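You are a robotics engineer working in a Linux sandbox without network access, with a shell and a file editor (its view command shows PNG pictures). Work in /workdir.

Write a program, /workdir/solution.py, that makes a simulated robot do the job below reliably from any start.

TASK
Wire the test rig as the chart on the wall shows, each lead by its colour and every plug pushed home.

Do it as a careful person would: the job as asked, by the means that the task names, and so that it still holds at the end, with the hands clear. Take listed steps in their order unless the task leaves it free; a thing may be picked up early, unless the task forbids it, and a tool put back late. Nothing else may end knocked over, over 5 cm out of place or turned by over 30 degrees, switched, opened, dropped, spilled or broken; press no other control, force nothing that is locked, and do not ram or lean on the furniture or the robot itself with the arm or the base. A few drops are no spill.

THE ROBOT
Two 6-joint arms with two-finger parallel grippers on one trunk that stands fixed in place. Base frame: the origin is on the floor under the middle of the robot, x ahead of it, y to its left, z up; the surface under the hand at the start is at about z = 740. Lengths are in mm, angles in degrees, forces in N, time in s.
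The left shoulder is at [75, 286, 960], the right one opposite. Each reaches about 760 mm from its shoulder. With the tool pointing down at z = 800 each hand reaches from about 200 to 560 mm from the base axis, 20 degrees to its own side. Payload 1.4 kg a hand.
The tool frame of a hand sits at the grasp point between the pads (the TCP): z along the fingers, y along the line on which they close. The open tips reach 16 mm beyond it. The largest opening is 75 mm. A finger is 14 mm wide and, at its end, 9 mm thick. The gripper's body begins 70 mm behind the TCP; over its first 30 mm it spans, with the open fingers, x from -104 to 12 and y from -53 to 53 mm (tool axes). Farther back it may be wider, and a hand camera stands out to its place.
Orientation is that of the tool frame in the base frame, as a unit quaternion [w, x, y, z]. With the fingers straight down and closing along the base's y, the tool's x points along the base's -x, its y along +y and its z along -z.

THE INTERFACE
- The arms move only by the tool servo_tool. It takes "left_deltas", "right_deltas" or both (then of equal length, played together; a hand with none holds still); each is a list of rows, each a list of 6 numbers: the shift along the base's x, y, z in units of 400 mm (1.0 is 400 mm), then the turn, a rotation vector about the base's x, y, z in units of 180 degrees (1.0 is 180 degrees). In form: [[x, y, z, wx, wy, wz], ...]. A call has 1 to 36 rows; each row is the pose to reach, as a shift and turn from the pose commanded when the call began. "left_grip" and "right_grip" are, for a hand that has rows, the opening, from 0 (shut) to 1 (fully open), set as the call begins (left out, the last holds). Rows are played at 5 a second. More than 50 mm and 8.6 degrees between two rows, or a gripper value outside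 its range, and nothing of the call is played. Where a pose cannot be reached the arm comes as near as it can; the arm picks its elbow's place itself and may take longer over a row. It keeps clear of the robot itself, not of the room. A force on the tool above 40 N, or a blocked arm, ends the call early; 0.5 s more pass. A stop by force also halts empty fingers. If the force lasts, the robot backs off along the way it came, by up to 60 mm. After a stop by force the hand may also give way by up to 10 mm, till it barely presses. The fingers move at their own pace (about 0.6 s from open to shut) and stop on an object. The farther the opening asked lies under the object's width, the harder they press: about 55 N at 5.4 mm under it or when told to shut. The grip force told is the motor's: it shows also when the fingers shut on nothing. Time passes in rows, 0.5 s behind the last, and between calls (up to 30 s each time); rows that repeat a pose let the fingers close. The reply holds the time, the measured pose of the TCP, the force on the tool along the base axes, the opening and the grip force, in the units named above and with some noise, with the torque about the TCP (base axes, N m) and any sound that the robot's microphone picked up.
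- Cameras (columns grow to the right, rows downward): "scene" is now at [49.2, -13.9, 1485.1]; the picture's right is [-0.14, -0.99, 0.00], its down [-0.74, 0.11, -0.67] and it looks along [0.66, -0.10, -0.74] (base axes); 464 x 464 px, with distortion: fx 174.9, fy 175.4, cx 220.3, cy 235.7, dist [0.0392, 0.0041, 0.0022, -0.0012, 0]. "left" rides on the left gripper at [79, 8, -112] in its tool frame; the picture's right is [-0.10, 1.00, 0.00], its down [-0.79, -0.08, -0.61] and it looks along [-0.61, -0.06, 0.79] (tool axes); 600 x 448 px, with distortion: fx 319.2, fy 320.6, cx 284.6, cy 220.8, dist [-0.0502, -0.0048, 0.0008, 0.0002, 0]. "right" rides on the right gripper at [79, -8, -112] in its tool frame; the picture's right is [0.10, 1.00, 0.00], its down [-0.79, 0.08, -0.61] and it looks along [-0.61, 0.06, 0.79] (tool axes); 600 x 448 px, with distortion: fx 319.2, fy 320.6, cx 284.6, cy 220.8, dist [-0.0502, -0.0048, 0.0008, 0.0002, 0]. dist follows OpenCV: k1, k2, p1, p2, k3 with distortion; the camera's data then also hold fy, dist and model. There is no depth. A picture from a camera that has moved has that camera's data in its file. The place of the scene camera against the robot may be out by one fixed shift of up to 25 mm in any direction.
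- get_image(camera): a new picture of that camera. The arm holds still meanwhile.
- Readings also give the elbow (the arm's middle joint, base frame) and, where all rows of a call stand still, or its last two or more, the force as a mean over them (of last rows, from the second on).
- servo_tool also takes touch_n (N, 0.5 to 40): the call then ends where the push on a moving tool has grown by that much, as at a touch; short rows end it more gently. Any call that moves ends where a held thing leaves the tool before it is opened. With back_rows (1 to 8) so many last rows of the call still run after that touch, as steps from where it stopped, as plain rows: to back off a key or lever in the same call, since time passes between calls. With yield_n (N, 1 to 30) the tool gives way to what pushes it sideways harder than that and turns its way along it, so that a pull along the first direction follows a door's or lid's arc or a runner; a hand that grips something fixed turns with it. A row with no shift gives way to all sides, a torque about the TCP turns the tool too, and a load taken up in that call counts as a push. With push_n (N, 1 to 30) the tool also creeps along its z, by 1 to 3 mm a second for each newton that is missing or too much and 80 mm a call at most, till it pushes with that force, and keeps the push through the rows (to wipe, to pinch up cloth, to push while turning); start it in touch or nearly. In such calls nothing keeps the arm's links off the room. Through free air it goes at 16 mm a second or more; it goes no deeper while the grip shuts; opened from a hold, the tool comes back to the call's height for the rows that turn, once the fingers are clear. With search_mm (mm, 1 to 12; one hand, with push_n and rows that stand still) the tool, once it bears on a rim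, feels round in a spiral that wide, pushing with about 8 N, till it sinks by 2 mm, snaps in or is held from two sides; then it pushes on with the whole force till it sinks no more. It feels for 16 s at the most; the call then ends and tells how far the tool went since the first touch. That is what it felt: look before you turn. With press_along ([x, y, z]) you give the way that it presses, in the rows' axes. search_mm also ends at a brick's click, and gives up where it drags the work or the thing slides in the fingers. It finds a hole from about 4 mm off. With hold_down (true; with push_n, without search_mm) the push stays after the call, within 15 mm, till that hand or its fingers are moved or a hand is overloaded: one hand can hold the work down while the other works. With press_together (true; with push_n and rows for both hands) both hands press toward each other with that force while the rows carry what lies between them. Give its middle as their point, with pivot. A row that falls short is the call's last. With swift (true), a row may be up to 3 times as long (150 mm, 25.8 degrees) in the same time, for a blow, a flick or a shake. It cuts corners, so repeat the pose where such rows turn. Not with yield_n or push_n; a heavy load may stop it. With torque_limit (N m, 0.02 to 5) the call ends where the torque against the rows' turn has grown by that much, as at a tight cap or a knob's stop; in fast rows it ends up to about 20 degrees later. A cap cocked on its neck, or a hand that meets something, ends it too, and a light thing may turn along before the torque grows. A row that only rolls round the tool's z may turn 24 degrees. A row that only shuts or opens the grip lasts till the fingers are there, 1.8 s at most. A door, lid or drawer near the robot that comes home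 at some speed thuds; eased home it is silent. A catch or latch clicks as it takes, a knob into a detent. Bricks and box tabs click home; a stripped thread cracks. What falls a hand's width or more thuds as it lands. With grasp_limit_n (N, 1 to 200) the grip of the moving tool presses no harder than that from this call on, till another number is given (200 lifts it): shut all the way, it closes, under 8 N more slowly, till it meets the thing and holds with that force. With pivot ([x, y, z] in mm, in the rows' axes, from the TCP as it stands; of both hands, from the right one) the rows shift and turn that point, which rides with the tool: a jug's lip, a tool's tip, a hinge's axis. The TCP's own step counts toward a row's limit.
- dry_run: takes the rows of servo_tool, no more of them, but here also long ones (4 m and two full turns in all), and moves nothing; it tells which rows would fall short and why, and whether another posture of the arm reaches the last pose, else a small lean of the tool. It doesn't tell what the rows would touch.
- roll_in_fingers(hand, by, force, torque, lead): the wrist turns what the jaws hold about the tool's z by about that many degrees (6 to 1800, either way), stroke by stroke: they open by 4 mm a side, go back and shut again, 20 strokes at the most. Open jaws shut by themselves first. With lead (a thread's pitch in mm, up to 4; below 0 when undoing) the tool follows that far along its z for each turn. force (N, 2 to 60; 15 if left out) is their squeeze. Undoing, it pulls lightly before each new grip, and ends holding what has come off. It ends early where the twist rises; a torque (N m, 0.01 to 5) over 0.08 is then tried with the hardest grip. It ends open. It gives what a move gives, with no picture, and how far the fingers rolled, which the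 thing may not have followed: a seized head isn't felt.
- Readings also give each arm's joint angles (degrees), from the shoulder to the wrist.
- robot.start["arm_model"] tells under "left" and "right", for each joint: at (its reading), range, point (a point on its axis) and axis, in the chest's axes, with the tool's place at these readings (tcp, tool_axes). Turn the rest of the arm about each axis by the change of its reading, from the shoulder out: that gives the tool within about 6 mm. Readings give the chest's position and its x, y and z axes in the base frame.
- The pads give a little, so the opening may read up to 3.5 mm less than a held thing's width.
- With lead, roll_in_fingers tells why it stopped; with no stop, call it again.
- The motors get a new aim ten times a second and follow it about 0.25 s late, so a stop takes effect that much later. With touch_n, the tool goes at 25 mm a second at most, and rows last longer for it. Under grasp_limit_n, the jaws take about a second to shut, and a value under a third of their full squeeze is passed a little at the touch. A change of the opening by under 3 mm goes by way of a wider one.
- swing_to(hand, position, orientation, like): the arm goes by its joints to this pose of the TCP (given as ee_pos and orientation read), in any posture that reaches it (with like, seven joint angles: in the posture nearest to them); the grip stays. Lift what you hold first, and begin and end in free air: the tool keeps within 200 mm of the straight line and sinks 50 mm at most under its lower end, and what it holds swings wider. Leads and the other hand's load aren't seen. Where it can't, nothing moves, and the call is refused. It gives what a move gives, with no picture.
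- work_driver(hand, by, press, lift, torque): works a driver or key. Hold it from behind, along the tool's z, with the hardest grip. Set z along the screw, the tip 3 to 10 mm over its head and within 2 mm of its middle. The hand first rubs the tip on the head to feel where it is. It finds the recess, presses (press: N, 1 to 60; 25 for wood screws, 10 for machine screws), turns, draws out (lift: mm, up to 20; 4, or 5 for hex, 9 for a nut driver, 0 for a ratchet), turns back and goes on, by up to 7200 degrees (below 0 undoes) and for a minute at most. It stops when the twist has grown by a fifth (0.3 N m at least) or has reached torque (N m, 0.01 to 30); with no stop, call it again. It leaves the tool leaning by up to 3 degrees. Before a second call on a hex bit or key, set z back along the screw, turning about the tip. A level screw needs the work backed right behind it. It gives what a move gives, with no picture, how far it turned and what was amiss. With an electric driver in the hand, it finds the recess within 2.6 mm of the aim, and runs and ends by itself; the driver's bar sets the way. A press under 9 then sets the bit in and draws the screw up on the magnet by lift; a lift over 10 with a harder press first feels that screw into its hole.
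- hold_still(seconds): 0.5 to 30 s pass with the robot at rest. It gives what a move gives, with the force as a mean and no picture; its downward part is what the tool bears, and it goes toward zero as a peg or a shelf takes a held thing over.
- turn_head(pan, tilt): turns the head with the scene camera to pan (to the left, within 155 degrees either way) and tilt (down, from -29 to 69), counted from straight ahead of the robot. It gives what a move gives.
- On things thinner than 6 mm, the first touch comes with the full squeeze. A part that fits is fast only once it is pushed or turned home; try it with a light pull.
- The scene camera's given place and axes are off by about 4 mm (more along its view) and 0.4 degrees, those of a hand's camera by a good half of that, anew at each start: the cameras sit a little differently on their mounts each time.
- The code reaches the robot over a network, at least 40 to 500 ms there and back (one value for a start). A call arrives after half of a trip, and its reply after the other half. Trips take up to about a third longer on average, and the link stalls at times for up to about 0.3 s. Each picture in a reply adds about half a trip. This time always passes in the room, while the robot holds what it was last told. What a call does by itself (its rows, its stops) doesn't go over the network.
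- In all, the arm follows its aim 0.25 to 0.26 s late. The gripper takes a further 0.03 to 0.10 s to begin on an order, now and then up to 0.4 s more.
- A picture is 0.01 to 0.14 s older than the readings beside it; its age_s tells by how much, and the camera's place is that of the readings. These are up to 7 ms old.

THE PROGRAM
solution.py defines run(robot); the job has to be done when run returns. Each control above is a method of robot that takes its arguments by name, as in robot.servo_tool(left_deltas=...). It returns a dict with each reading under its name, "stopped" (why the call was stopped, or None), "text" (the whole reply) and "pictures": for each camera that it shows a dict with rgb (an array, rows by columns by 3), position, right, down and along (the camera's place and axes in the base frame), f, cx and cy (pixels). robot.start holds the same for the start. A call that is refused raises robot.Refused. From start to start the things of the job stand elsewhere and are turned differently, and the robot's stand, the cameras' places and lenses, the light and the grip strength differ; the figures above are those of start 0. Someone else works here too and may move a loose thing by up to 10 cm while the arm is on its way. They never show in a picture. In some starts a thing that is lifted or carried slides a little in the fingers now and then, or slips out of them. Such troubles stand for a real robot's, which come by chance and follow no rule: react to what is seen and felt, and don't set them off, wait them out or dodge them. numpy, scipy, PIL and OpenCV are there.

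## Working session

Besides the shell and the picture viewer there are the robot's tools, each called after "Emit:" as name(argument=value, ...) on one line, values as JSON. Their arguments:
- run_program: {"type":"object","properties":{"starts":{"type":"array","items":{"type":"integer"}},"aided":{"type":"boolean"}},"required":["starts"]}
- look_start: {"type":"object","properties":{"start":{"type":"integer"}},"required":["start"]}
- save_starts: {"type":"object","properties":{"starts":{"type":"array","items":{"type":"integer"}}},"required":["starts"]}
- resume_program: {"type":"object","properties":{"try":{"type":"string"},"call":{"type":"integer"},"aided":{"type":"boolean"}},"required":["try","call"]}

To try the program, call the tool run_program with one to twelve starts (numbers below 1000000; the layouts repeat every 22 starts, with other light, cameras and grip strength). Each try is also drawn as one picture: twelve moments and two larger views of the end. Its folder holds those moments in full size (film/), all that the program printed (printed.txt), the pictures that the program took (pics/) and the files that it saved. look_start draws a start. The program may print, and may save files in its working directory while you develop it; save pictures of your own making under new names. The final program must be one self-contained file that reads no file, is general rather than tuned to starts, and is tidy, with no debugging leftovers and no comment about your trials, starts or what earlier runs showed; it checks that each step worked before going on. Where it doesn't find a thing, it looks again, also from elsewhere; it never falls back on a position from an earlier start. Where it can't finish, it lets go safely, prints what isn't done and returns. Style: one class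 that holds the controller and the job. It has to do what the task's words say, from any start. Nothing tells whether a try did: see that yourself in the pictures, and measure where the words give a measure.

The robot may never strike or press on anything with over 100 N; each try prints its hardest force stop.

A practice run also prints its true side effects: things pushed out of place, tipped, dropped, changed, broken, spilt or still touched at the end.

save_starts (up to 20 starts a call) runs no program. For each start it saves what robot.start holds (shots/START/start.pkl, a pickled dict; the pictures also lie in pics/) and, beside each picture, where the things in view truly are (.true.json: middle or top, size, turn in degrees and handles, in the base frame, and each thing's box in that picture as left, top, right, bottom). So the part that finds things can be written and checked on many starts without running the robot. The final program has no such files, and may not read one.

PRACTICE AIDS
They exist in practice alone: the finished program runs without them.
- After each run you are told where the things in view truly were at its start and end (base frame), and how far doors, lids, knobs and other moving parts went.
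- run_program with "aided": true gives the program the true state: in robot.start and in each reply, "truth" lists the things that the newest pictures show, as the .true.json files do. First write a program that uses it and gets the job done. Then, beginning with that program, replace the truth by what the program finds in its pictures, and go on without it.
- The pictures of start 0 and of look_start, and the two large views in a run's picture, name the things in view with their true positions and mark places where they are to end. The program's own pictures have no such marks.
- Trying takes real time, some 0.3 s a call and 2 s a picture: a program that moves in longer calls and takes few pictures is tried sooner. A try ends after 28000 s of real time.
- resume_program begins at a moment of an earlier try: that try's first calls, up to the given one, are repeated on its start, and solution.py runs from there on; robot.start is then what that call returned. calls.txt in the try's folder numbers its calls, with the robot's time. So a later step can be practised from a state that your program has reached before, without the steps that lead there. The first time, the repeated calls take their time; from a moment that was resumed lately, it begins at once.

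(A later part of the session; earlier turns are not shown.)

```bash
cd /workdir && sed -n 316,690p part1.py
```

```text
                self.regain(arm)
                raise Trouble("the arm was stopped: %s" % stopped)

    def stand_gap(self, tool):
        """How much nearer to the robot's stand a hand with this pose (base frame) may come."""
        x, _, z = carry(tool, self.hand_points).T
        front, middle, half = STAND
        return np.min(x + 3 * np.maximum(np.abs(z - middle) - half, 0)) - front

    def off_stand(self, arm, q):
        """These joint angles, or ones nearby that keep the hand off the robot's stand."""
        tool = self.forward(arm, q)[0]
        lack = min(-self.stand_gap(tool), 20.0)
        return self.solve(arm, pose((lack, 0, 0)) @ tool, q)[0] if lack > 0.05 else q

    def take_reply(self, arm, reply):
        self.reply = reply
        self.listen(reply)
        arm.opening = reply[arm.hand + "_grip_width"]
        angles = np.array(reply[arm.hand + "_joint angles"], float)[JOINTS]
        self.follow_motors(arm, self.read_tool(arm.hand), angles)

    def listen(self, reply):
        heard = str(reply.get("heard", ""))
        self.snapped |= "snap" in heard
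        self.popped |= "pop" in heard
        if heard not in ("", "None", "[]"): self.note("  heard", heard)  # dev

    def follow_motors(self, arm, tool, near):
        """Take the joint angles from a reading of the tool. The links trail them by the play."""
        arm.q = self.solve(arm, tool, near)[0]
        arm.link = np.clip(arm.link, arm.q - PLAY, arm.q + PLAY)

    def regain(self, arm):
        """After a stop neither arm's commanded pose is known, so command one to where it stands."""
        for other in self.arms.values():
            other.adrift = other is not arm
        arm.command, arm.aim = self.read_tool(arm.hand), arm.q
        x, y, z, w = Rotation.from_matrix(arm.command[:3, :3]).as_quat().tolist()
        try:
            self.take_reply(arm, self.robot.swing_to(
                hand=arm.hand, position=arm.command[:3, 3].tolist(), orientation=[w, x, y, z],
                like=list(self.reply[arm.hand + "_joint angles"])))
        except self.robot.Refused as refusal:
            print("The arm's command could not be reset:", refusal)

    def path(self, arm, start, end, speed):
        """Joint angles that ease the tool between two postures, straight but for keeping off the wall."""
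        first, last = self.forward(arm, start)[0], self.forward(arm, end)[0]
        span = difference(last, first)
        seconds = max(np.linalg.norm(span[:3]) / speed, np.abs(end - start).max() / (speed / 5))
        count = int(5 * seconds) + 2
        result, detour = [], np.zeros(6)
        for t in np.arange(1, count) / count:
            share = t * t * (3 - 2 * t)
            q = start + (end - start) * share
            goal = self.forward(arm, q)[0]
            goal[:3, 3] = first[:3, 3] + span[:3] * share
            fronts = [carry(self.base() @ tool, HAND_BOX)[:, 0].max() for tool in (first, goal, last)]
            allowed = max(fronts[0] * (1 - share) + fronts[2] * share, WALL_X - 35)
            goal[0, 3] -= max(fronts[1] - allowed, 0.0)
            detour = self.solve(arm, goal, q + detour, 2.0, 0.5)[0] - q
            result.append(q + detour)
        return result + [end]

    def lead_along(self, arm, postures, speed):
        """Commands for going through these postures, leading each joint by its friction and play."""
        aims, start, lead = [], arm.link, arm.aim - arm.link
        for end in postures:
            lead = np.select([end < start - 0.08, end > start + 0.08], arm.leads, np.clip(lead, *arm.leads))
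            aims += [q + lead for q in self.path(arm, start, end, speed)]
            start = end
        return aims

    def go(self, arm, *goals, speed=150.0, opening=None):
        """Move the tool through free air along these poses, and learn how much lead each joint needs."""
        postures = [self.posture(arm, goal) for goal in goals]
        if any(q is None for q in postures):
            raise Trouble("a pose is out of reach")
        aims = self.lead_along(arm, postures, speed)
        arm.link = ([arm.link] + postures)[-2]
        used = np.outer((-1, 1), postures[-1] - arm.link) > 1.0
        self.play(arm, aims + aims[-1:] * 2, opening)
        usual = np.outer((-1, 1), FRICTION + PLAY)
        arm.leads += used * (0.25 * np.clip(postures[-1] - arm.link, -0.4, 0.4) + 0.08 * (usual - arm.leads))

    def levers(self, arm, point):
        """How far (mm) a point of the tool moves in the rig's frame for a degree of each joint."""
        base = self.base()
        tool, jacobian = self.forward(arm, self.angles(arm))
        sweep, axes = base[:3, :3] @ jacobian[:3], base[:3, :3] @ jacobian[3:]
        return sweep + np.radians(np.cross(axes.T, point - carry(base, tool[:3, 3]))).T

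    def press(self, arm, goal, point, speed, forces):
        """Move to a pose while pushing toward the rig at a point, by straining the soft joints.

        The push (N) goes from the first force to the second before the move,
        holds during it, and then goes through the other forces, one row each.
        """
        q = self.solve(arm, inverse(self.base()) @ goal, self.angles(arm))[0]
        aims = self.lead_along(arm, [q - self.offset(arm, q)], speed)
        per_newton = (1 + FLEX) * np.degrees(np.degrees(self.levers(arm, point)[0]) / 1000 / STIFFNESS)
        rows = [(aims[0], force) for force in np.linspace(*forces[:2], 4)[1:]]
        rows += [(aim, forces[1]) for aim in aims] + [(aims[-1], force) for force in forces[2:]]
        self.play(arm, [aim + force * per_newton for aim, force in rows])

    def grip(self, arm, opening, rows=5):
        self.play(arm, [arm.aim] * rows, opening)

    @staticmethod
    def make_hand_points():
        points = []
        for part in HAND_SHAPE:
            rings = [[(x, y, z) for x in np.linspace(low, high, 5) for y in (-half, 0, half)]
                     for z, low, high, half in part]
            points += [np.linspace(a, b, 4).reshape(-1, 3) for a, b in zip(rings, rings[1:])]
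        return np.vstack(points)

    def has_room(self, arm, goal, margin=4.0, gap=0.0):
        """Whether the arm reaches a pose with its hand clear of the rig and the robot's stand."""
        x, y, z = carry(goal, self.hand_points).T
        hits = (np.abs(y) < 425) & (((x > -14) & (z < -30)) | ((x > -3) & (z < 36)) | ((x > 8) & (z < 85)))
        hits |= max(x.max(), carry(goal, HAND_BOX)[:, 0].max()) > WALL_X - 13
        for socket in self.plugged:
            hits |= (x > -42) & (np.abs(y - socket[1]) < 12) & (np.abs(z) < 12)
        q = None if hits.any() else self.posture(arm, goal, margin)
        return q is not None and self.stand_gap(self.forward(arm, q)[0]) > gap

    def raised(self, arm, place):
        """A pose above this one from which the hand can move about freely, as a list of one or none."""
        above = place.copy()
        above[0, 3], above[2, 3] = min(place[0, 3], -55.0), max(place[2, 3], TRAVEL_Z)
        useful = np.linalg.norm(above - place) > 10 and self.posture(arm, above) is not None
        return [above] if useful else []

    def travel(self, arm, goal, opening=None):
        """Move to a pose by way of the free space above the mat."""
        if self.busy and self.busy is not arm:
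            self.park(self.busy)
        self.busy = arm
        self.go(arm, *self.raised(arm, self.tool(arm)), *self.raised(arm, goal), goal,
                speed=200.0, opening=opening)

    def park(self, arm):
        """Put an arm aside, high and clear of the mat."""
        aside = self.base() @ tool_pose((250, 480 * SIDE[arm.hand], 1000))
        if np.linalg.norm(aside[:3, 3] - self.tool(arm)[:3, 3]) > 30:
            self.go(arm, *self.raised(arm, self.tool(arm)), aside, speed=250.0)
        self.busy = None

    # -------------------------------------------------------------- pictures

    def look(self, arm):
        """A new picture from a hand, with all that is needed to measure in it."""
        reply = self.robot.get_image(camera=arm.hand)
        self.listen(reply)
        picture = reply["pictures"][arm.hand]
        self.follow_motors(arm, self.read_camera(picture) @ inverse(arm.told_mount), arm.q)
        self.age_errors(arm)
        view = self.make_view(picture, self.tool(arm) @ arm.mount)
        view.free = self.clear_of_gripper(view, arm)
        return view

    @staticmethod
    def make_view(picture, camera):
        rgb = picture["rgb"].astype(np.float32)
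        lens = np.array([[picture["f"], 0, picture["cx"]],
                         [0, picture.get("fy", picture["f"]), picture["cy"]], [0, 0, 1.0]])
        return SimpleNamespace(
            rgb=rgb, soft=np.sqrt(rgb + 4) / 4, twins=[], camera=camera, lens=lens, tint=None, others=None,
            dist=np.array(picture.get("dist", np.zeros(5)), float),
            free=np.ones(rgb.shape[:2], np.uint8))

    @staticmethod
    def project(view, points):
        """Pixels of points given in the camera's frame."""
        depth = np.maximum(points[..., 2], 1e-3)
        x, y = (np.clip(points[..., i] / depth, -3, 3) for i in (0, 1))
        k1, k2, p1, p2 = view.dist[:4]
        r2 = np.minimum(x * x + y * y, 3.0)
        scale = 1 + k1 * r2 + k2 * r2 * r2
        bent = np.stack([x * scale + 2 * p1 * x * y + p2 * (r2 + 2 * x * x),
                         y * scale + 2 * p2 * x * y + p1 * (r2 + 2 * y * y)], -1)
        return bent * np.diag(view.lens)[:2] + view.lens[:2, 2]

    def pixels(self, view, points):
        """Pixels of points given in the rig's frame."""
        return self.project(view, carry(inverse(view.camera), points))

    @staticmethod
    def on_plane(view, pixels, axis, level):
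        """Where the rays of these pixels meet a plane across one of the rig's axes."""
        flat = cv2.undistortPoints(np.asarray(pixels, float).reshape(-1, 1, 2), view.lens, view.dist)
        rays = np.c_[flat[:, 0], np.ones(len(flat))] @ view.camera[:3, :3].T
        reach = (level - view.camera[axis, 3]) / rays[:, axis]
        return view.camera[:3, 3] + rays * np.where(reach > 0, reach, 1e5)[:, None]

    @staticmethod
    def sample(image, pixels, how=cv2.INTER_LINEAR):
        return cv2.remap(image, pixels.astype(np.float32), None, how)

    @staticmethod
    def fill(mask, pixels, value=1):
        hull = cv2.convexHull(np.round(pixels * 8).astype(np.int32))
        cv2.fillConvexPoly(mask, hull, value, shift=3)

    def clear_of_gripper(self, view, arm):
        parts = [list(itertools.product((-100, 12), (-41, 41), (-100, -70)))]
        end = [(6, 0, 14.7), (6, 2.7, 14.7), (-6, 0, 14), (-6, 2.7, 14)]
        middle = [(6.7, 1.2, -14.8), (6.7, 7.6, -14.8), (-33, 1.4, -14.8), (-33, 7.6, -14.8)]
        root = [(8, 3, -70), (8, 23, -70), (8, 22, -51), (-90, 5, -50), (-90, 22, -50), (-90, 22, -70)]
        for sign in (1, -1):
            parts += [(np.array(part) + (0, arm.opening / 2, 0)) * (1, sign, 1)
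                      for part in (end + middle, middle + root)]
        free = np.ones_like(view.free)
        for part in parts:
            self.fill(free, self.project(view, carry(inverse(arm.mount), part)), 0)
        return cv2.erode(free, np.ones((3, 3), np.uint8))

    def find_edges(self, view, place, edges, reach):
        """Search the picture across each model edge.

        Gives for each sample the length in view that it stands for, and the
        pixel, normal and strength of what was found. If the view has twins, only
        edges count that are at the same pixels in all of them.
        """
        at = self.project(view, carry(place, edges[:, :3]))
        along = self.project(view, carry(place, edges[:, :3] + 0.1 * edges[:, 3:6])) - at
        length = 10 * np.linalg.norm(along, axis=1) + 1e-9
        along *= 10 / length[:, None]
        normal = along[:, ::-1] * (1, -1)
        bright = self.project(view, carry(place, edges[:, :3] + 0.1 * edges[:, 6:9])) - at
        sign = np.sign((bright * normal).sum(1))[:, None]
        steps = np.arange(-reach - 1.0, reach + 1.01, 0.5)
        grid = (at[:, None, None] + normal[:, None, None] * steps[:, None, None]
                + along[:, None, None] * np.array([-1.0, 0.0, 1.0])[:, None]).reshape(len(at), -1, 2)
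        profile = np.array([self.sample(soft, grid, cv2.INTER_CUBIC).reshape(len(at), -1, 3, 3).mean(2)
                            for soft in [view.soft] + view.twins])
        slope = profile[:, :, 2:] - profile[:, :, :-2]
        slope = np.where(sign == 0, np.sqrt((slope ** 2).mean(3)), slope.mean(3) * sign).min(0)
        free = self.sample(view.free, grid, cv2.INTER_NEAREST).reshape(len(at), -1, 3).all(2)
        slope *= free[:, 2:] & free[:, :-2]
        steps = steps[1:-1]
        best = 1 + np.argmax((slope * np.exp(-0.5 * (steps / reach) ** 2))[:, 1:-1], 1)
        before, peak, after = (slope[np.arange(len(at)), best + i] for i in (-1, 0, 1))
        shift = steps[best] + 0.25 * np.clip(
            (before - after) / np.minimum(before - 2 * peak + after, -1e-6), -2, 2)
        middle = free.shape[1] // 2
        visible = free[:, middle - 3:middle + 4].all(1)
        strength = np.minimum(peak / 0.12, 1.0) * (peak > 0.035) * (peak > np.maximum(before, after) - 0.01)
        return length * visible, at + normal * shift[:, None], normal, strength

    def fit(self, view, place, outline, pivot, doubt, reaches, noise=1.0, start=np.zeros(6)):
        """Fit a model's pose in the camera's frame to the edges in the picture.

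        outline(pose) gives the model's edges. The pose may shift and turn about
        the frame pivot, as far as the covariance doubt allows. The result tells
        the length (pixels) of the edges that match, and their share of all.
        """
        prior, inner = inverse(doubt), inverse(pivot) @ place
        change, known, matched, total = start, prior, 0.0, 0.0
        place = pivot @ pose(change[:3], change[3:]) @ inner
        for reach in reaches:
            edges = outline(place)
            found = (edges[:, :3], *self.find_edges(view, place, edges, reach))
            points, length, pixels, normal, strength = (part[found[1] > 0] for part in found)
            length = np.minimum(length, 5.0)
            for _ in range(4):
                seen = carry(place, points)
                miss = ((pixels - self.project(view, seen)) * normal).sum(1)
                pull = np.c_[normal, -(normal * seen[:, :2]).sum(1) / seen[:, 2]]
                pull = pull * view.lens[0, 0] / seen[:, 2:] @ pivot[:3, :3]
                lever = carry(inverse(pivot), seen) - change[:3]
                jacobian = np.c_[pull, np.radians(np.cross(lever, pull))]
                weight = strength * ramp(length, -1, 3) / (1 + (miss / (reach / 4)) ** 2) / noise ** 2
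                known = prior + jacobian.T @ (jacobian * weight[:, None])
                change = change + np.linalg.solve(known, jacobian.T @ (weight * miss) - prior @ change)
                place = pivot @ pose(change[:3], change[3:]) @ inner
            matched, total = length[(np.abs(miss) < 0.9) & (strength > 0)].sum(), length.sum()
        return SimpleNamespace(place=place, change=change, doubt=inverse(known),
                               matched=matched, share=matched / max(total, 1.0))

    @staticmethod
    def ratios(rgb):
        """Each pixel's two colour ratios and its brightness, as logarithms."""
        red, green, blue = np.moveaxis(np.log(rgb + 6), -1, 0)
        return np.stack([red - green, blue - green, (red + green + blue) / 3], -1)

    @staticmethod
    def hue(tint, colour):
        """How much these tints look like a strong colour, from 0 to 1."""
        wanted = np.array(TINTS[colour], np.float32)
        part = tint[..., :2] @ wanted / (wanted @ wanted)
        stray = np.linalg.norm(tint[..., :2] - part[..., None] * wanted, axis=-1) / np.linalg.norm(wanted)
        return ramp(part, 0.25, 0.5) * ramp(stray / np.maximum(part, 0.2), 0.5, 0.3)

    def tints(self, view):
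        """The picture's colour ratios and brightness, counted from the mat's."""
        if view.tint is None:
            tint = self.ratios(view.rgb)
            grid = np.stack(np.meshgrid(np.arange(-330, -20, 4.0), np.arange(-470, 470, 4.0), MAT_Z), -1)
            pixels = self.pixels(view, grid[:, :, 0])
            mat = self.sample(tint, pixels)[self.sample(view.free, pixels, cv2.INTER_NEAREST) > 0]
            if len(mat) < 50:
                raise Trouble("the mat is not in view")
            view.tint = tint - np.median(mat, 0)
        return view.tint

    def likeness(self, view, colour):
        """How much each pixel looks like this colour, from 0 to 1."""
        if colour != "white":
            return self.hue(self.tints(view), colour) * view.free
        tint = cv2.GaussianBlur(self.tints(view), (0, 0), 0.8)
        mat = ((np.linalg.norm(tint[..., :2], axis=2) < 0.15) & (tint[..., :2].sum(2) < 0.14)) * view.free
        mat = mat.astype(np.float32)
        near = cv2.GaussianBlur(tint * mat[..., None], (0, 0), 14)
        tint = tint - near / (cv2.GaussianBlur(mat, (0, 0), 14)[..., None] + 1e-3)
        grey = ramp(np.linalg.norm(tint[..., :2] - np.float32(TINTS[colour]), axis=2), 0.3, 0.18)
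        if view.camera[2, 3] < 130:       # in the hand's shadow, brightness tells nothing
            return grey * ramp(tint[..., :2].sum(2), 0.08, 0.18) * view.free
        return (grey * ramp(tint[..., :2].sum(2) + 0.3 * tint[..., 2], 0.12, 0.26)
                * ramp(tint[..., 2], -0.45, -0.15) * view.free)

    # ------------------------------------------------------- finding the rig

    @staticmethod
    def hole_edges(socket):
        _, y, kind = socket
        w, h = np.array(KINDS[kind].hole) / 2
        if KINDS[kind].round:
            angles = np.radians(np.arange(0, 360, 30))
            return np.array([(0, y + w * c, w * s, 0, -s * w / 2, c * w / 2, 0, c, s)
                             for c, s in zip(np.cos(angles), np.sin(angles))])
        edges = []
        for sign in (1, -1):
            edges.append(edge((0, y - w + 1, sign * h), (0, y + w - 1, sign * h), 5, (0, 0, sign)))
            edges.append(edge((0, y + sign * w, 1 - h), (0, y + sign * w, h - 1), 4, (0, sign, 0)))
        return np.vstack(edges)

    def make_rig_edges(self):
        edges = [self.hole_edges(socket) for socket in PORTS + DEVICES]
        for y, (w, low, high) in [(0.0, HUB_FACE)] + [(y, DEVICE_FACE) for _, y, _ in DEVICES]:
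            count = int(w / 4)
            edges.append(edge((0, y - w + 4, high), (0, y + w - 4, high), count, (0, 0, 1)))
            edges.append(edge((0, y - w + 4, low), (0, y + w - 4, low), count, (0, 0, -1 if y else 1)))
            for sign in (1, -1):
                edges.append(edge((1, y + sign * w, low + 4), (1, y + sign * w, high - 4), 6))
        w, _, high = HUB_FACE
        edges.append(edge((RIG_DEPTH, 5 - w, high + 1), (RIG_DEPTH, w - 5, high + 1), 30, (-1, 0, 0)))
        return np.vstack(edges)

    def match_rig(self, view):
        """Match the colours of the boxes' tops. Gives the score and where the rig seems to be."""
        tint = self.tints(view)
        white = ramp(tint[..., 2], 0.1, 0.5) * ramp(np.linalg.norm(tint[..., :2] - 0.18, axis=2), 0.3, 0.15)
        dark = ramp(tint[..., 2], -0.15, -0.5)
        layers = np.dstack([white, self.likeness(view, "blue"), self.likeness(view, "red"), dark])
        x, y = np.meshgrid(np.arange(-240, 320, 3.0), np.arange(-750, 750, 3.0))
        grid, row = np.dstack([x, y, np.full_like(x, HUB_FACE[2])]), (x > -12) & (x < RIG_DEPTH)
        boxes = {name: row & (np.abs(y - at) < DEVICE_FACE[0]) for name, at, _ in DEVICES}
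        rest = boxes["BATTERY"] | boxes["JOYSTICK"] | boxes["CAMERA"] | boxes["SPEAKER"]
        parts = (row & (np.abs(y) < HUB_FACE[0]), boxes["SONAR"], boxes["SERVO"], rest)
        near = [cv2.dilate(part.astype(np.uint8), np.ones((11, 11), np.uint8)) for part in parts]
        template = np.dstack([2.0 * part - around for part, around in zip(parts, near)]) * (1, 2, 2, 0.4)
        rows, columns = np.nonzero(np.any(template, axis=2))
        corner = rows.min(), columns.min()
        template = template[corner[0]:rows.max() + 1, corner[1]:columns.max() + 1].astype(np.float32)
        best = (-np.inf, None)
        for yaw in np.arange(-15, 15.1, 1.5):
            turn = pose(turn=(0, 0, yaw))
            flat = self.sample(layers.astype(np.float32), self.pixels(view, carry(turn, grid)))
            _, score, _, at = cv2.minMaxLoc(cv2.matchTemplate(flat, template, cv2.TM_CCORR))
            if score > best[0]:
                best = (score, turn @ pose(grid[at[::-1]] - grid[corner]))
        return best[0] / template[template > 0].sum(), best[1]
```

```bash
cd /workdir && sed -n 1,330p part2.py
```

```text
    def overlook(self, arm, point, yaw=0.0):
        """Look down on a point of the mat."""
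        usual = np.clip((carry(inverse(self.base()), point)[0] - 330) / 10, -15, 15)
        for yaw, lean, height in itertools.product((yaw, 0), usual + np.array([0, 12, -12, 24]), (290, 250, 340)):
            goal = tool_pose((0, 0, 0), yaw, lean)
            eye = carry(pose(point, (0, 0, yaw)), (-height * np.tan(np.radians(lean + 20)), 0, height))
            goal[:3, 3] = eye - goal[:3, :3] @ arm.mount[:3, 3]
            if self.has_room(arm, goal):
                self.travel(arm, goal, opening=0.0)
                view = self.look(arm)
                self.track_rig(arm, view)
                return view
        return None

    def survey_points(self, side):
        nearest = carry(self.base(), (215, 0, 0))[0]
        return [np.array([x, y * side, REST_Z]) for x, y in
                ((-100, 110), (-100, 330), (max(-255, nearest), 330), (max(-255, nearest), 110))]

    @staticmethod
    def merge(plugs):
        """One entry for each plug that was seen more than once, best first."""
        result = []
        for plug in sorted(plugs, key=lambda plug: -plug.score):
            if all(np.linalg.norm(plug.place[:3, 3] - other.place[:3, 3]) > 30 for other in result):
                result.append(plug)
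        return result

    def survey(self, arm):
        """Note the plugs that lie on this arm's side of the mat."""
        for point in self.survey_points(SIDE[arm.hand]):
            view = self.overlook(arm, point)
            for colour, (device, _) in self.leads.items() if view else ():
                found = self.loose.get(colour, []) + self.spot_plugs(view, colour, device[2])
                self.loose[colour] = self.merge(found)[:2]

    def find_plug(self, colour, socket):
        """Look for the loose plug that is meant for this socket, first where it was seen last."""
        mate, = set(self.leads[colour]) - {socket}
        count = 1 if mate in self.plugged else 2
        points = self.survey_points(1) + self.survey_points(-1)
        known = self.loose.get(colour, [])[:count]
        last = self.meant_for(known, colour, socket)
        expected = np.r_[last.place[:2, 3] if last else (-150, socket[1]), REST_Z]
        if mate in self.plugged:
            anchor = np.array([-40, mate[1], REST_Z])
            expected = anchor + (expected - anchor) * min(1.0, LEAD_REACH / np.linalg.norm(expected - anchor))
        points.sort(key=lambda point: np.linalg.norm(point - expected))
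        found, yaw = [], (0, 35, -35)[self.failures[socket] % 3]
        for point in [expected] + points:
            view = self.overlook(self.arm_near(point[1], socket[1]), point, yaw)
            found = self.merge(found + (self.spot_plugs(view, colour, socket[2]) if view else []))[:count]
            sure = [plug for plug in found if plug.score > 0.75]
            self.note("seen", colour, f1(point[:2], 0), [(f1(p.place[:2, 3], 0), round(heading(p.place)), round(p.score, 2)) for p in found])  # dev
            near = [plug for plug in sure if np.linalg.norm(plug.place[:3, 3] - expected) < 120]
            if len(sure) == count:
                break
            if near and len(known) == count:
                found = near[:1] + [plug for plug in known if plug is not last]
                break
        if not found:
            raise Trouble("no loose %s plug was found" % colour)
        self.loose[colour] = found
        return self.meant_for(found, colour, socket)

    def meant_for(self, plugs, colour, socket):
        """Of a lead's plugs the one on the side of this socket, if there is any."""
        mate, = set(self.leads[colour]) - {socket}
        return max(plugs, key=lambda plug: plug.place[1, 3] * (socket[1] - mate[1]), default=None)

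    def arm_near(self, y, side):
        """The arm on this side, unless y lies well over on the other."""
        return self.arms["left" if (y if abs(y) > 180 else side) > 0 else "right"]

    def crowding(self, view, colour, place):
        """How much of the mat around a plug with this pose is taken by other leads."""
        grid = np.stack(np.meshgrid(np.arange(-40, 32, 1.5), np.arange(-28, 28.1, 1.5), -3.0), -1)[:, :, 0]
        pixels = self.pixels(view, carry(place, grid))
        if view.others is None:
            view.others = sum(self.likeness(view, other) for other in TINTS if other != colour)
            view.others = (np.minimum(view.others, 1) + 0.03 * (1 - view.free)).astype(np.float32)
        inside = self.sample(np.ones_like(view.others), pixels)
        return np.mean(self.sample(view.others, pixels) + 0.03 * (1 - inside))

    # ------------------------------------------------------------- the chart

    def read_chart(self, view):
        """The two sockets of each colour. Empty unless the whole chart reads clearly."""

        def wall(points):
            points = CHART + np.insert(points, 0, 0.0, axis=-1)
            return self.ratios(self.sample(view.rgb, self.pixels(view, points)))

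        grid = np.dstack(np.meshgrid(np.arange(-300.0, 300), np.arange(-200.0, 200)))
        tint = wall(grid)
        red = self.hue(tint - np.median(tint[100:300, 100:500], (0, 1)), "red") > 0.5
        _, _, sizes, spots = cv2.connectedComponentsWithStats(red.astype(np.uint8))
        spots = spots[(sizes[:, 2:4].max(1) < 18) & (sizes[:, 4] > 8)] + grid[0, 0]
        if len(spots) < 4:
            return {}
        pins = spots[np.linalg.norm(CHART_PINS[:, None] - spots, axis=2).argmin(1)]
        if np.ptp(pins - CHART_PINS, axis=0).max() > 30:
            return {}
        warp = cv2.getPerspectiveTransform(np.float32(CHART_PINS), np.float32(pins))
        patch = np.dstack(np.meshgrid(np.arange(-11.0, 12), np.arange(-3.0, 4)))

        def line_colour(point):
            across = wall(cv2.perspectiveTransform(patch + point, warp)).mean(0)
            across = (across - across[[0, 1, -2, -1]].mean(0))[6:-6]
            scores = {colour: self.hue(across, colour).sum() for colour in TINTS if colour != "white"}
            colour = max(scores, key=scores.get)
            if scores[colour] > 1:
                return colour
            return "white" if np.ptp(across[:, 2]) > 0.1 else None

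        ports, devices = ([line_colour(point) for point in row] for row in (CHART_PORTS, CHART_DEVICES))
        self.note("chart", ports, devices)  # dev
        if any(ports.count(colour) != 1 or devices.count(colour) != 1 for colour in TINTS):
            return {}
        leads = {colour: (DEVICES[devices.index(colour)], PORTS[ports.index(colour)]) for colour in TINTS}
        return leads if all(device[2] == port[2] for device, port in leads.values()) else {}

    def study_chart(self, arm):
        for position, lean in (((-230, 0, 300), 62), ((-250, 60 * SIDE[arm.hand], 300), 55),
                               ((-200, 0, 340), 52), ((-270, 0, 260), 68)):
            if not self.leads and self.has_room(arm, tool_pose(position, 0, lean)):
                self.travel(arm, tool_pose(position, 0, lean), opening=0.0)
                self.leads = self.read_chart(self.look(arm))

    # -------------------------------------------------------------- planning

    @staticmethod
    def hold(lean, yaw=0.0, roll=0.0, along=-6.3):
        """A hand's pose in the frame of a lying plug, with its fingertips just above the mat."""
        hand = pose(turn=(roll, 0, 0)) @ tool_pose((0, 0, 0), yaw, lean)
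        tips = carry(hand, list(itertools.product((-6, 6), (-3, 3), (14.7,))))
        hand[:3, 3] = -carry(hand, FINGERTIP) + (along, 0, 0)
        hand[2, 3] = -4.5 - tips[:, 2].min()
        return hand

    def can_take(self, arm, goal, margin=7.0, gap=8.0):
        return all(self.has_room(arm, pose((0, 0, height)) @ goal, margin, gap) for height in (0, 50))

    def arms_for(self, socket):
        return sorted(self.arms.values(), key=lambda arm: -SIDE[arm.hand] * socket[1])

    def plan_insertion(self, place, socket, margin=7.0):
        """An arm and a hold for taking a lying plug straight into its socket, if there is one.

        The fingers flare, so the hand has to lean back to get a plug home.
        """
        for arm in self.arms_for(socket):
            for lean, yaw in ((45, 0), (45, 10), (45, -10), (40, 0), (40, 10), (40, -10)):
                hold = self.hold(lean, yaw)
                if arm.ready and self.can_take(arm, place @ hold, margin) and all(
                        self.posture(arm, self.home(socket, gap) @ self.hold(lean), 7.0) is not None
                        for gap in (0, 45)):
                    return arm, hold
        return None

    def plan_turn(self, place, socket):
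        """Arms and holds for taking a plug from above, most natural first."""
        options = sorted(
            itertools.product((15, 0, -15, 30), (0, 12, -12, 24, -24), (0, 10, -10, 20, -20), (0, 180),
                              range(1 + (socket in PORTS))),
            key=lambda o: abs(o[0] - 12) / 15 + abs(o[1]) / 6 + abs(o[2]) / 6 + o[3] / 90 + 4 * o[4])
        for gap, (lean, yaw, roll, flip, other) in itertools.product((8.0, 2.0, -4.0), options):
            arm, hold = self.arms_for(socket)[other], self.hold(lean, yaw + flip, roll, -2.0)
            if self.can_take(arm, place @ hold, gap=gap):
                yield arm, hold, self.hold(lean, flip, 0.0, -2.0)

    def resting_places(self, colour, socket, view=None):
        """Poses in front of a socket in which a plug may be laid down, best first."""
        mate, = set(self.leads[colour]) - {socket}
        side = np.sign(socket[1] - mate[1])
        options = []
        for x, shift, yaw in itertools.product((-90, -120, -150, -185, -220), (-90, -60, -30, 0, 30),
                                               (40, 20, 60, 0)):
            place = pose((x, socket[1] + side * shift, REST_Z), (0, 0, side * yaw))
            slack = LEAD_REACH - np.linalg.norm(place[:2, 3] - (-40, mate[1]))
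            if mate not in self.plugged or slack > 30:
                cost = abs(x + 115) / 100 + abs(shift + 20) / 100 + abs(yaw - 35) / 40
                options.append((cost + (40 * self.crowding(view, colour, place) if view else 0), place))
        return [place for _, place in sorted(options, key=lambda option: option[0])]

    # -------------------------------------------------------------- handling

    @staticmethod
    def between_jaws(place):
        """The nearest pose (tool's frame) that shut jaws allow a plug."""
        flipped = place[1, 1] < 0
        pitch = np.degrees(np.arctan2(-place[2, 0], place[0, 0]))
        return pose(place[:3, 3] * (1, 0, 1), (0, pitch, 0)) @ pose(turn=(180 * flipped, 0, 0))

    def reach_for(self, arm, place, hold, height):
        """The hand's pose this high above a plug, turned a little if it has to be."""
        for yaw in (0, 4, -4, 8, -8):
            goal = pose((0, 0, height)) @ place @ pose(turn=(0, 0, yaw)) @ hold
            if self.posture(arm, goal) is not None:
                return goal
        raise Trouble("the plug is out of reach")

    def pick_up(self, arm, hold, plug, colour, kind):
        """Close in on a lying plug under the eye of the hand's camera, and grip it."""
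        others = [other for other in self.loose[colour] if other is not plug]
        self.travel(arm, self.reach_for(arm, plug.place, hold, 50), opening=KINDS[kind].width + 13)
        view = self.look(arm)
        self.track_rig(arm, view)
        likeness, point = self.likeness(view, colour), np.r_[plug.place[:2, 3], REST_Z]
        yaws = heading(plug.place) + np.arange(-18, 19, 6)
        found = self.lying_plug(view, likeness, kind, point, yaws, 7.0)
        if found is None and self.cover(view, colour, kind, plug.place) < 0.3:
            raise Trouble("the %s plug is not where it was seen" % colour)
        plug = found or plug
        self.note("  hover", f1(plug.place[:3, 3]), round(heading(plug.place)), round(plug.score, 2), round(plug.share, 2))  # dev
        bias = np.zeros(3)
        for height, tolerance in ((14, 0), (0, 1.0), (12, 0), (0, 1.15), (12, 0), (0, 1.5)):
            self.go(arm, self.reach_for(arm, plug.place, pose(bias) @ hold, height), speed=60.0)
            view = self.look(arm)
            found = self.follow_plug(view, colour, kind, plug)
            if found is None and self.cover(view, colour, kind, plug.place) < 0.2:
                raise Trouble("the %s plug was lost from view" % colour)
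            plug = found or plug
            miss = carry(inverse(plug.place) @ self.tool(arm), FINGERTIP) - carry(hold, FINGERTIP)
            self.note("  at", height, f1(plug.place[:3, 3]), round(heading(plug.place)), found and round(found.share, 2), "miss", f1(miss))  # dev
            if np.all(np.abs(miss) < tolerance * np.array([3.0, 4.5, 3.5])):
                break
            if height == 0:
                bias -= 0.7 * np.clip(miss, -6, 6)
        else:
            raise Trouble("the fingers did not get around the %s plug" % colour)
        self.shut_on(arm, plug.place, colour, kind)
        self.loose[colour] = others

    def shut_on(self, arm, place, colour, kind):
        self.grip(arm, 0.0, 6)
        self.note("  width", arm.opening, self.reply[arm.hand + "_finger_force"])  # dev
        if not -4.0 < arm.opening - KINDS[kind].width < 0.5:
            raise Trouble("the fingers did not shut on the %s plug alone" % colour)
        arm.held = SimpleNamespace(colour=colour, kind=kind,
                                   place=self.between_jaws(inverse(self.tool(arm)) @ place))

    def let_go(self, arm):
        width = KINDS[arm.held.kind].width if arm.held else arm.opening
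        arm.held = None
        self.grip(arm, min(width + 11, FULL_OPENING), 4)

    @staticmethod
    def check_grip(arm):
        if arm.opening < KINDS[arm.held.kind].width - 6:
            raise Trouble("the %s plug slipped out" % arm.held.colour)

    def measure_held(self, arm, view, other):
        """Find how the plug sits between the fingers; it may have slid.

        Its edges are those that stay put in two views with different backgrounds.
        """
        held, view.twins, fits = arm.held, [other.soft], []
        doubt = np.diag(np.array([1.0, 0.02, 1.5, 0.02, 3.0, 0.02]) ** 2)
        for z, pitch in itertools.product((0, -2.5, 2.5, -5, 5), (0, -7, 7, -14, 14, -21, 21)):
            place = inverse(arm.mount) @ held.place @ pose((0, 0, z), (0, pitch, 0))
            fit = self.fit(view, place, lambda p: self.plug_edges(view, held.kind, p), place,
                           doubt, (4, 3, 2), 0.7)
            fit.slide = difference(inverse(held.place) @ arm.mount @ fit.place, np.eye(4))
            fits.append(fit)
        best = max(fits, key=lambda fit: fit.matched * (1 + fit.share)
                   * (1 - 0.025 * np.linalg.norm(fit.slide / np.repeat([1, 3], 3))))
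        self.note("  held", round(best.share, 2), round(best.matched), f1(best.slide[[0, 2, 4]]))  # dev
        if best.share > 0.4:
            held.place = arm.mount @ best.place
        return best.share > 0.4

    def lay_down(self, arm, place):
        """Put the held plug on the mat with this pose."""
        colour, goal = arm.held.colour, place @ inverse(arm.held.place)
        self.travel(arm, pose((0, 0, 20)) @ goal)
        self.go(arm, pose((0, 0, 1)) @ goal, speed=50.0)
        self.let_go(arm)
        self.loose[colour] = [SimpleNamespace(place=place, score=1.0)] + self.loose[colour]
        self.go(arm, pose((0, 0, 35)) @ self.tool(arm), speed=100.0)

    def turn_plug(self, plug, colour, socket):
        """Lay a plug in front of its socket, turned so that it can be taken for plugging in."""
        self.note("turning", colour)  # dev
        arm = self.arms_for(socket)[0]
        places = self.resting_places(colour, socket, self.overlook(arm, np.array([-150, socket[1], REST_Z])))
        arm, hold, place = self.choose_turn(plug.place, places, colour, socket)
        self.note("  with", arm.hand, "hold", f1(difference(hold, tool_pose((0, 0, 0)))[3:], 0), "to", f1(place[:2, 3], 0), round(heading(place)))  # dev
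        stuck = self.stuck_mate(plug, colour)
        self.pick_up(arm, hold, plug, colour, socket[2])
        if stuck:
            self.tow(arm, stuck)
        self.lay_down(arm, place)

    def cramped(self, plug):
        """By how much a lying plug is too near to the robot's stand."""
        return max(STAND[0] + STAND_ROOM - carry(inverse(self.base()), plug.place[:3, 3])[0], 0.0)

    def stuck_mate(self, plug, colour):
        """The other plug of this lead, if it had better be pulled away from the stand."""
        return next((other for other in self.loose[colour] if self.cramped(other) > self.cramped(plug)), None)

    def tow(self, arm, mate):
        """Pull the other plug of the held lead away from the robot's stand."""
        side = np.sign((self.tool(arm) - mate.place)[1, 3])
        for yaw in (50, 55, 60, 65, 70):
            toward = pose(mate.place[:3, 3], (0, 0, side * yaw))
            goal = toward @ pose((LEAD_REACH + TOW, 0, TRAVEL_Z - REST_Z)) @ inverse(arm.held.place)
            if goal[0, 3] < -70 and self.has_room(arm, goal):
                self.note("  towing", yaw, f1(goal[:3, 3], 0))  # dev
                self.travel(arm, goal)
                mate.place = toward @ pose((TOW, 0, 0), (0, 0, 180))
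                return

    def choose_turn(self, start, places, colour, socket):
        """The arm, hold and new place for a plug; where none is ideal, one that is a step on the way."""
        holds = list(itertools.islice(self.plan_turn(start, socket), 12))
        halfway = [place @ pose(turn=(0, 0, np.sign(heading(start)) * 50)) for place in places[:10]]
        for place, ideal in [(place, True) for place in places[:40]] + [(place, False) for place in halfway]:
            for arm, hold, aligned in holds:
                if self.can_take(arm, place @ aligned, 9.0):
                    if not ideal or self.plan_insertion(place, socket, 15.0):
                        return arm, hold, place
                    break
        raise Trouble("the %s plug is out of reach" % colour)

    # ----------------------------------------------------------- plugging in

    def tip(self, arm, socket):
```

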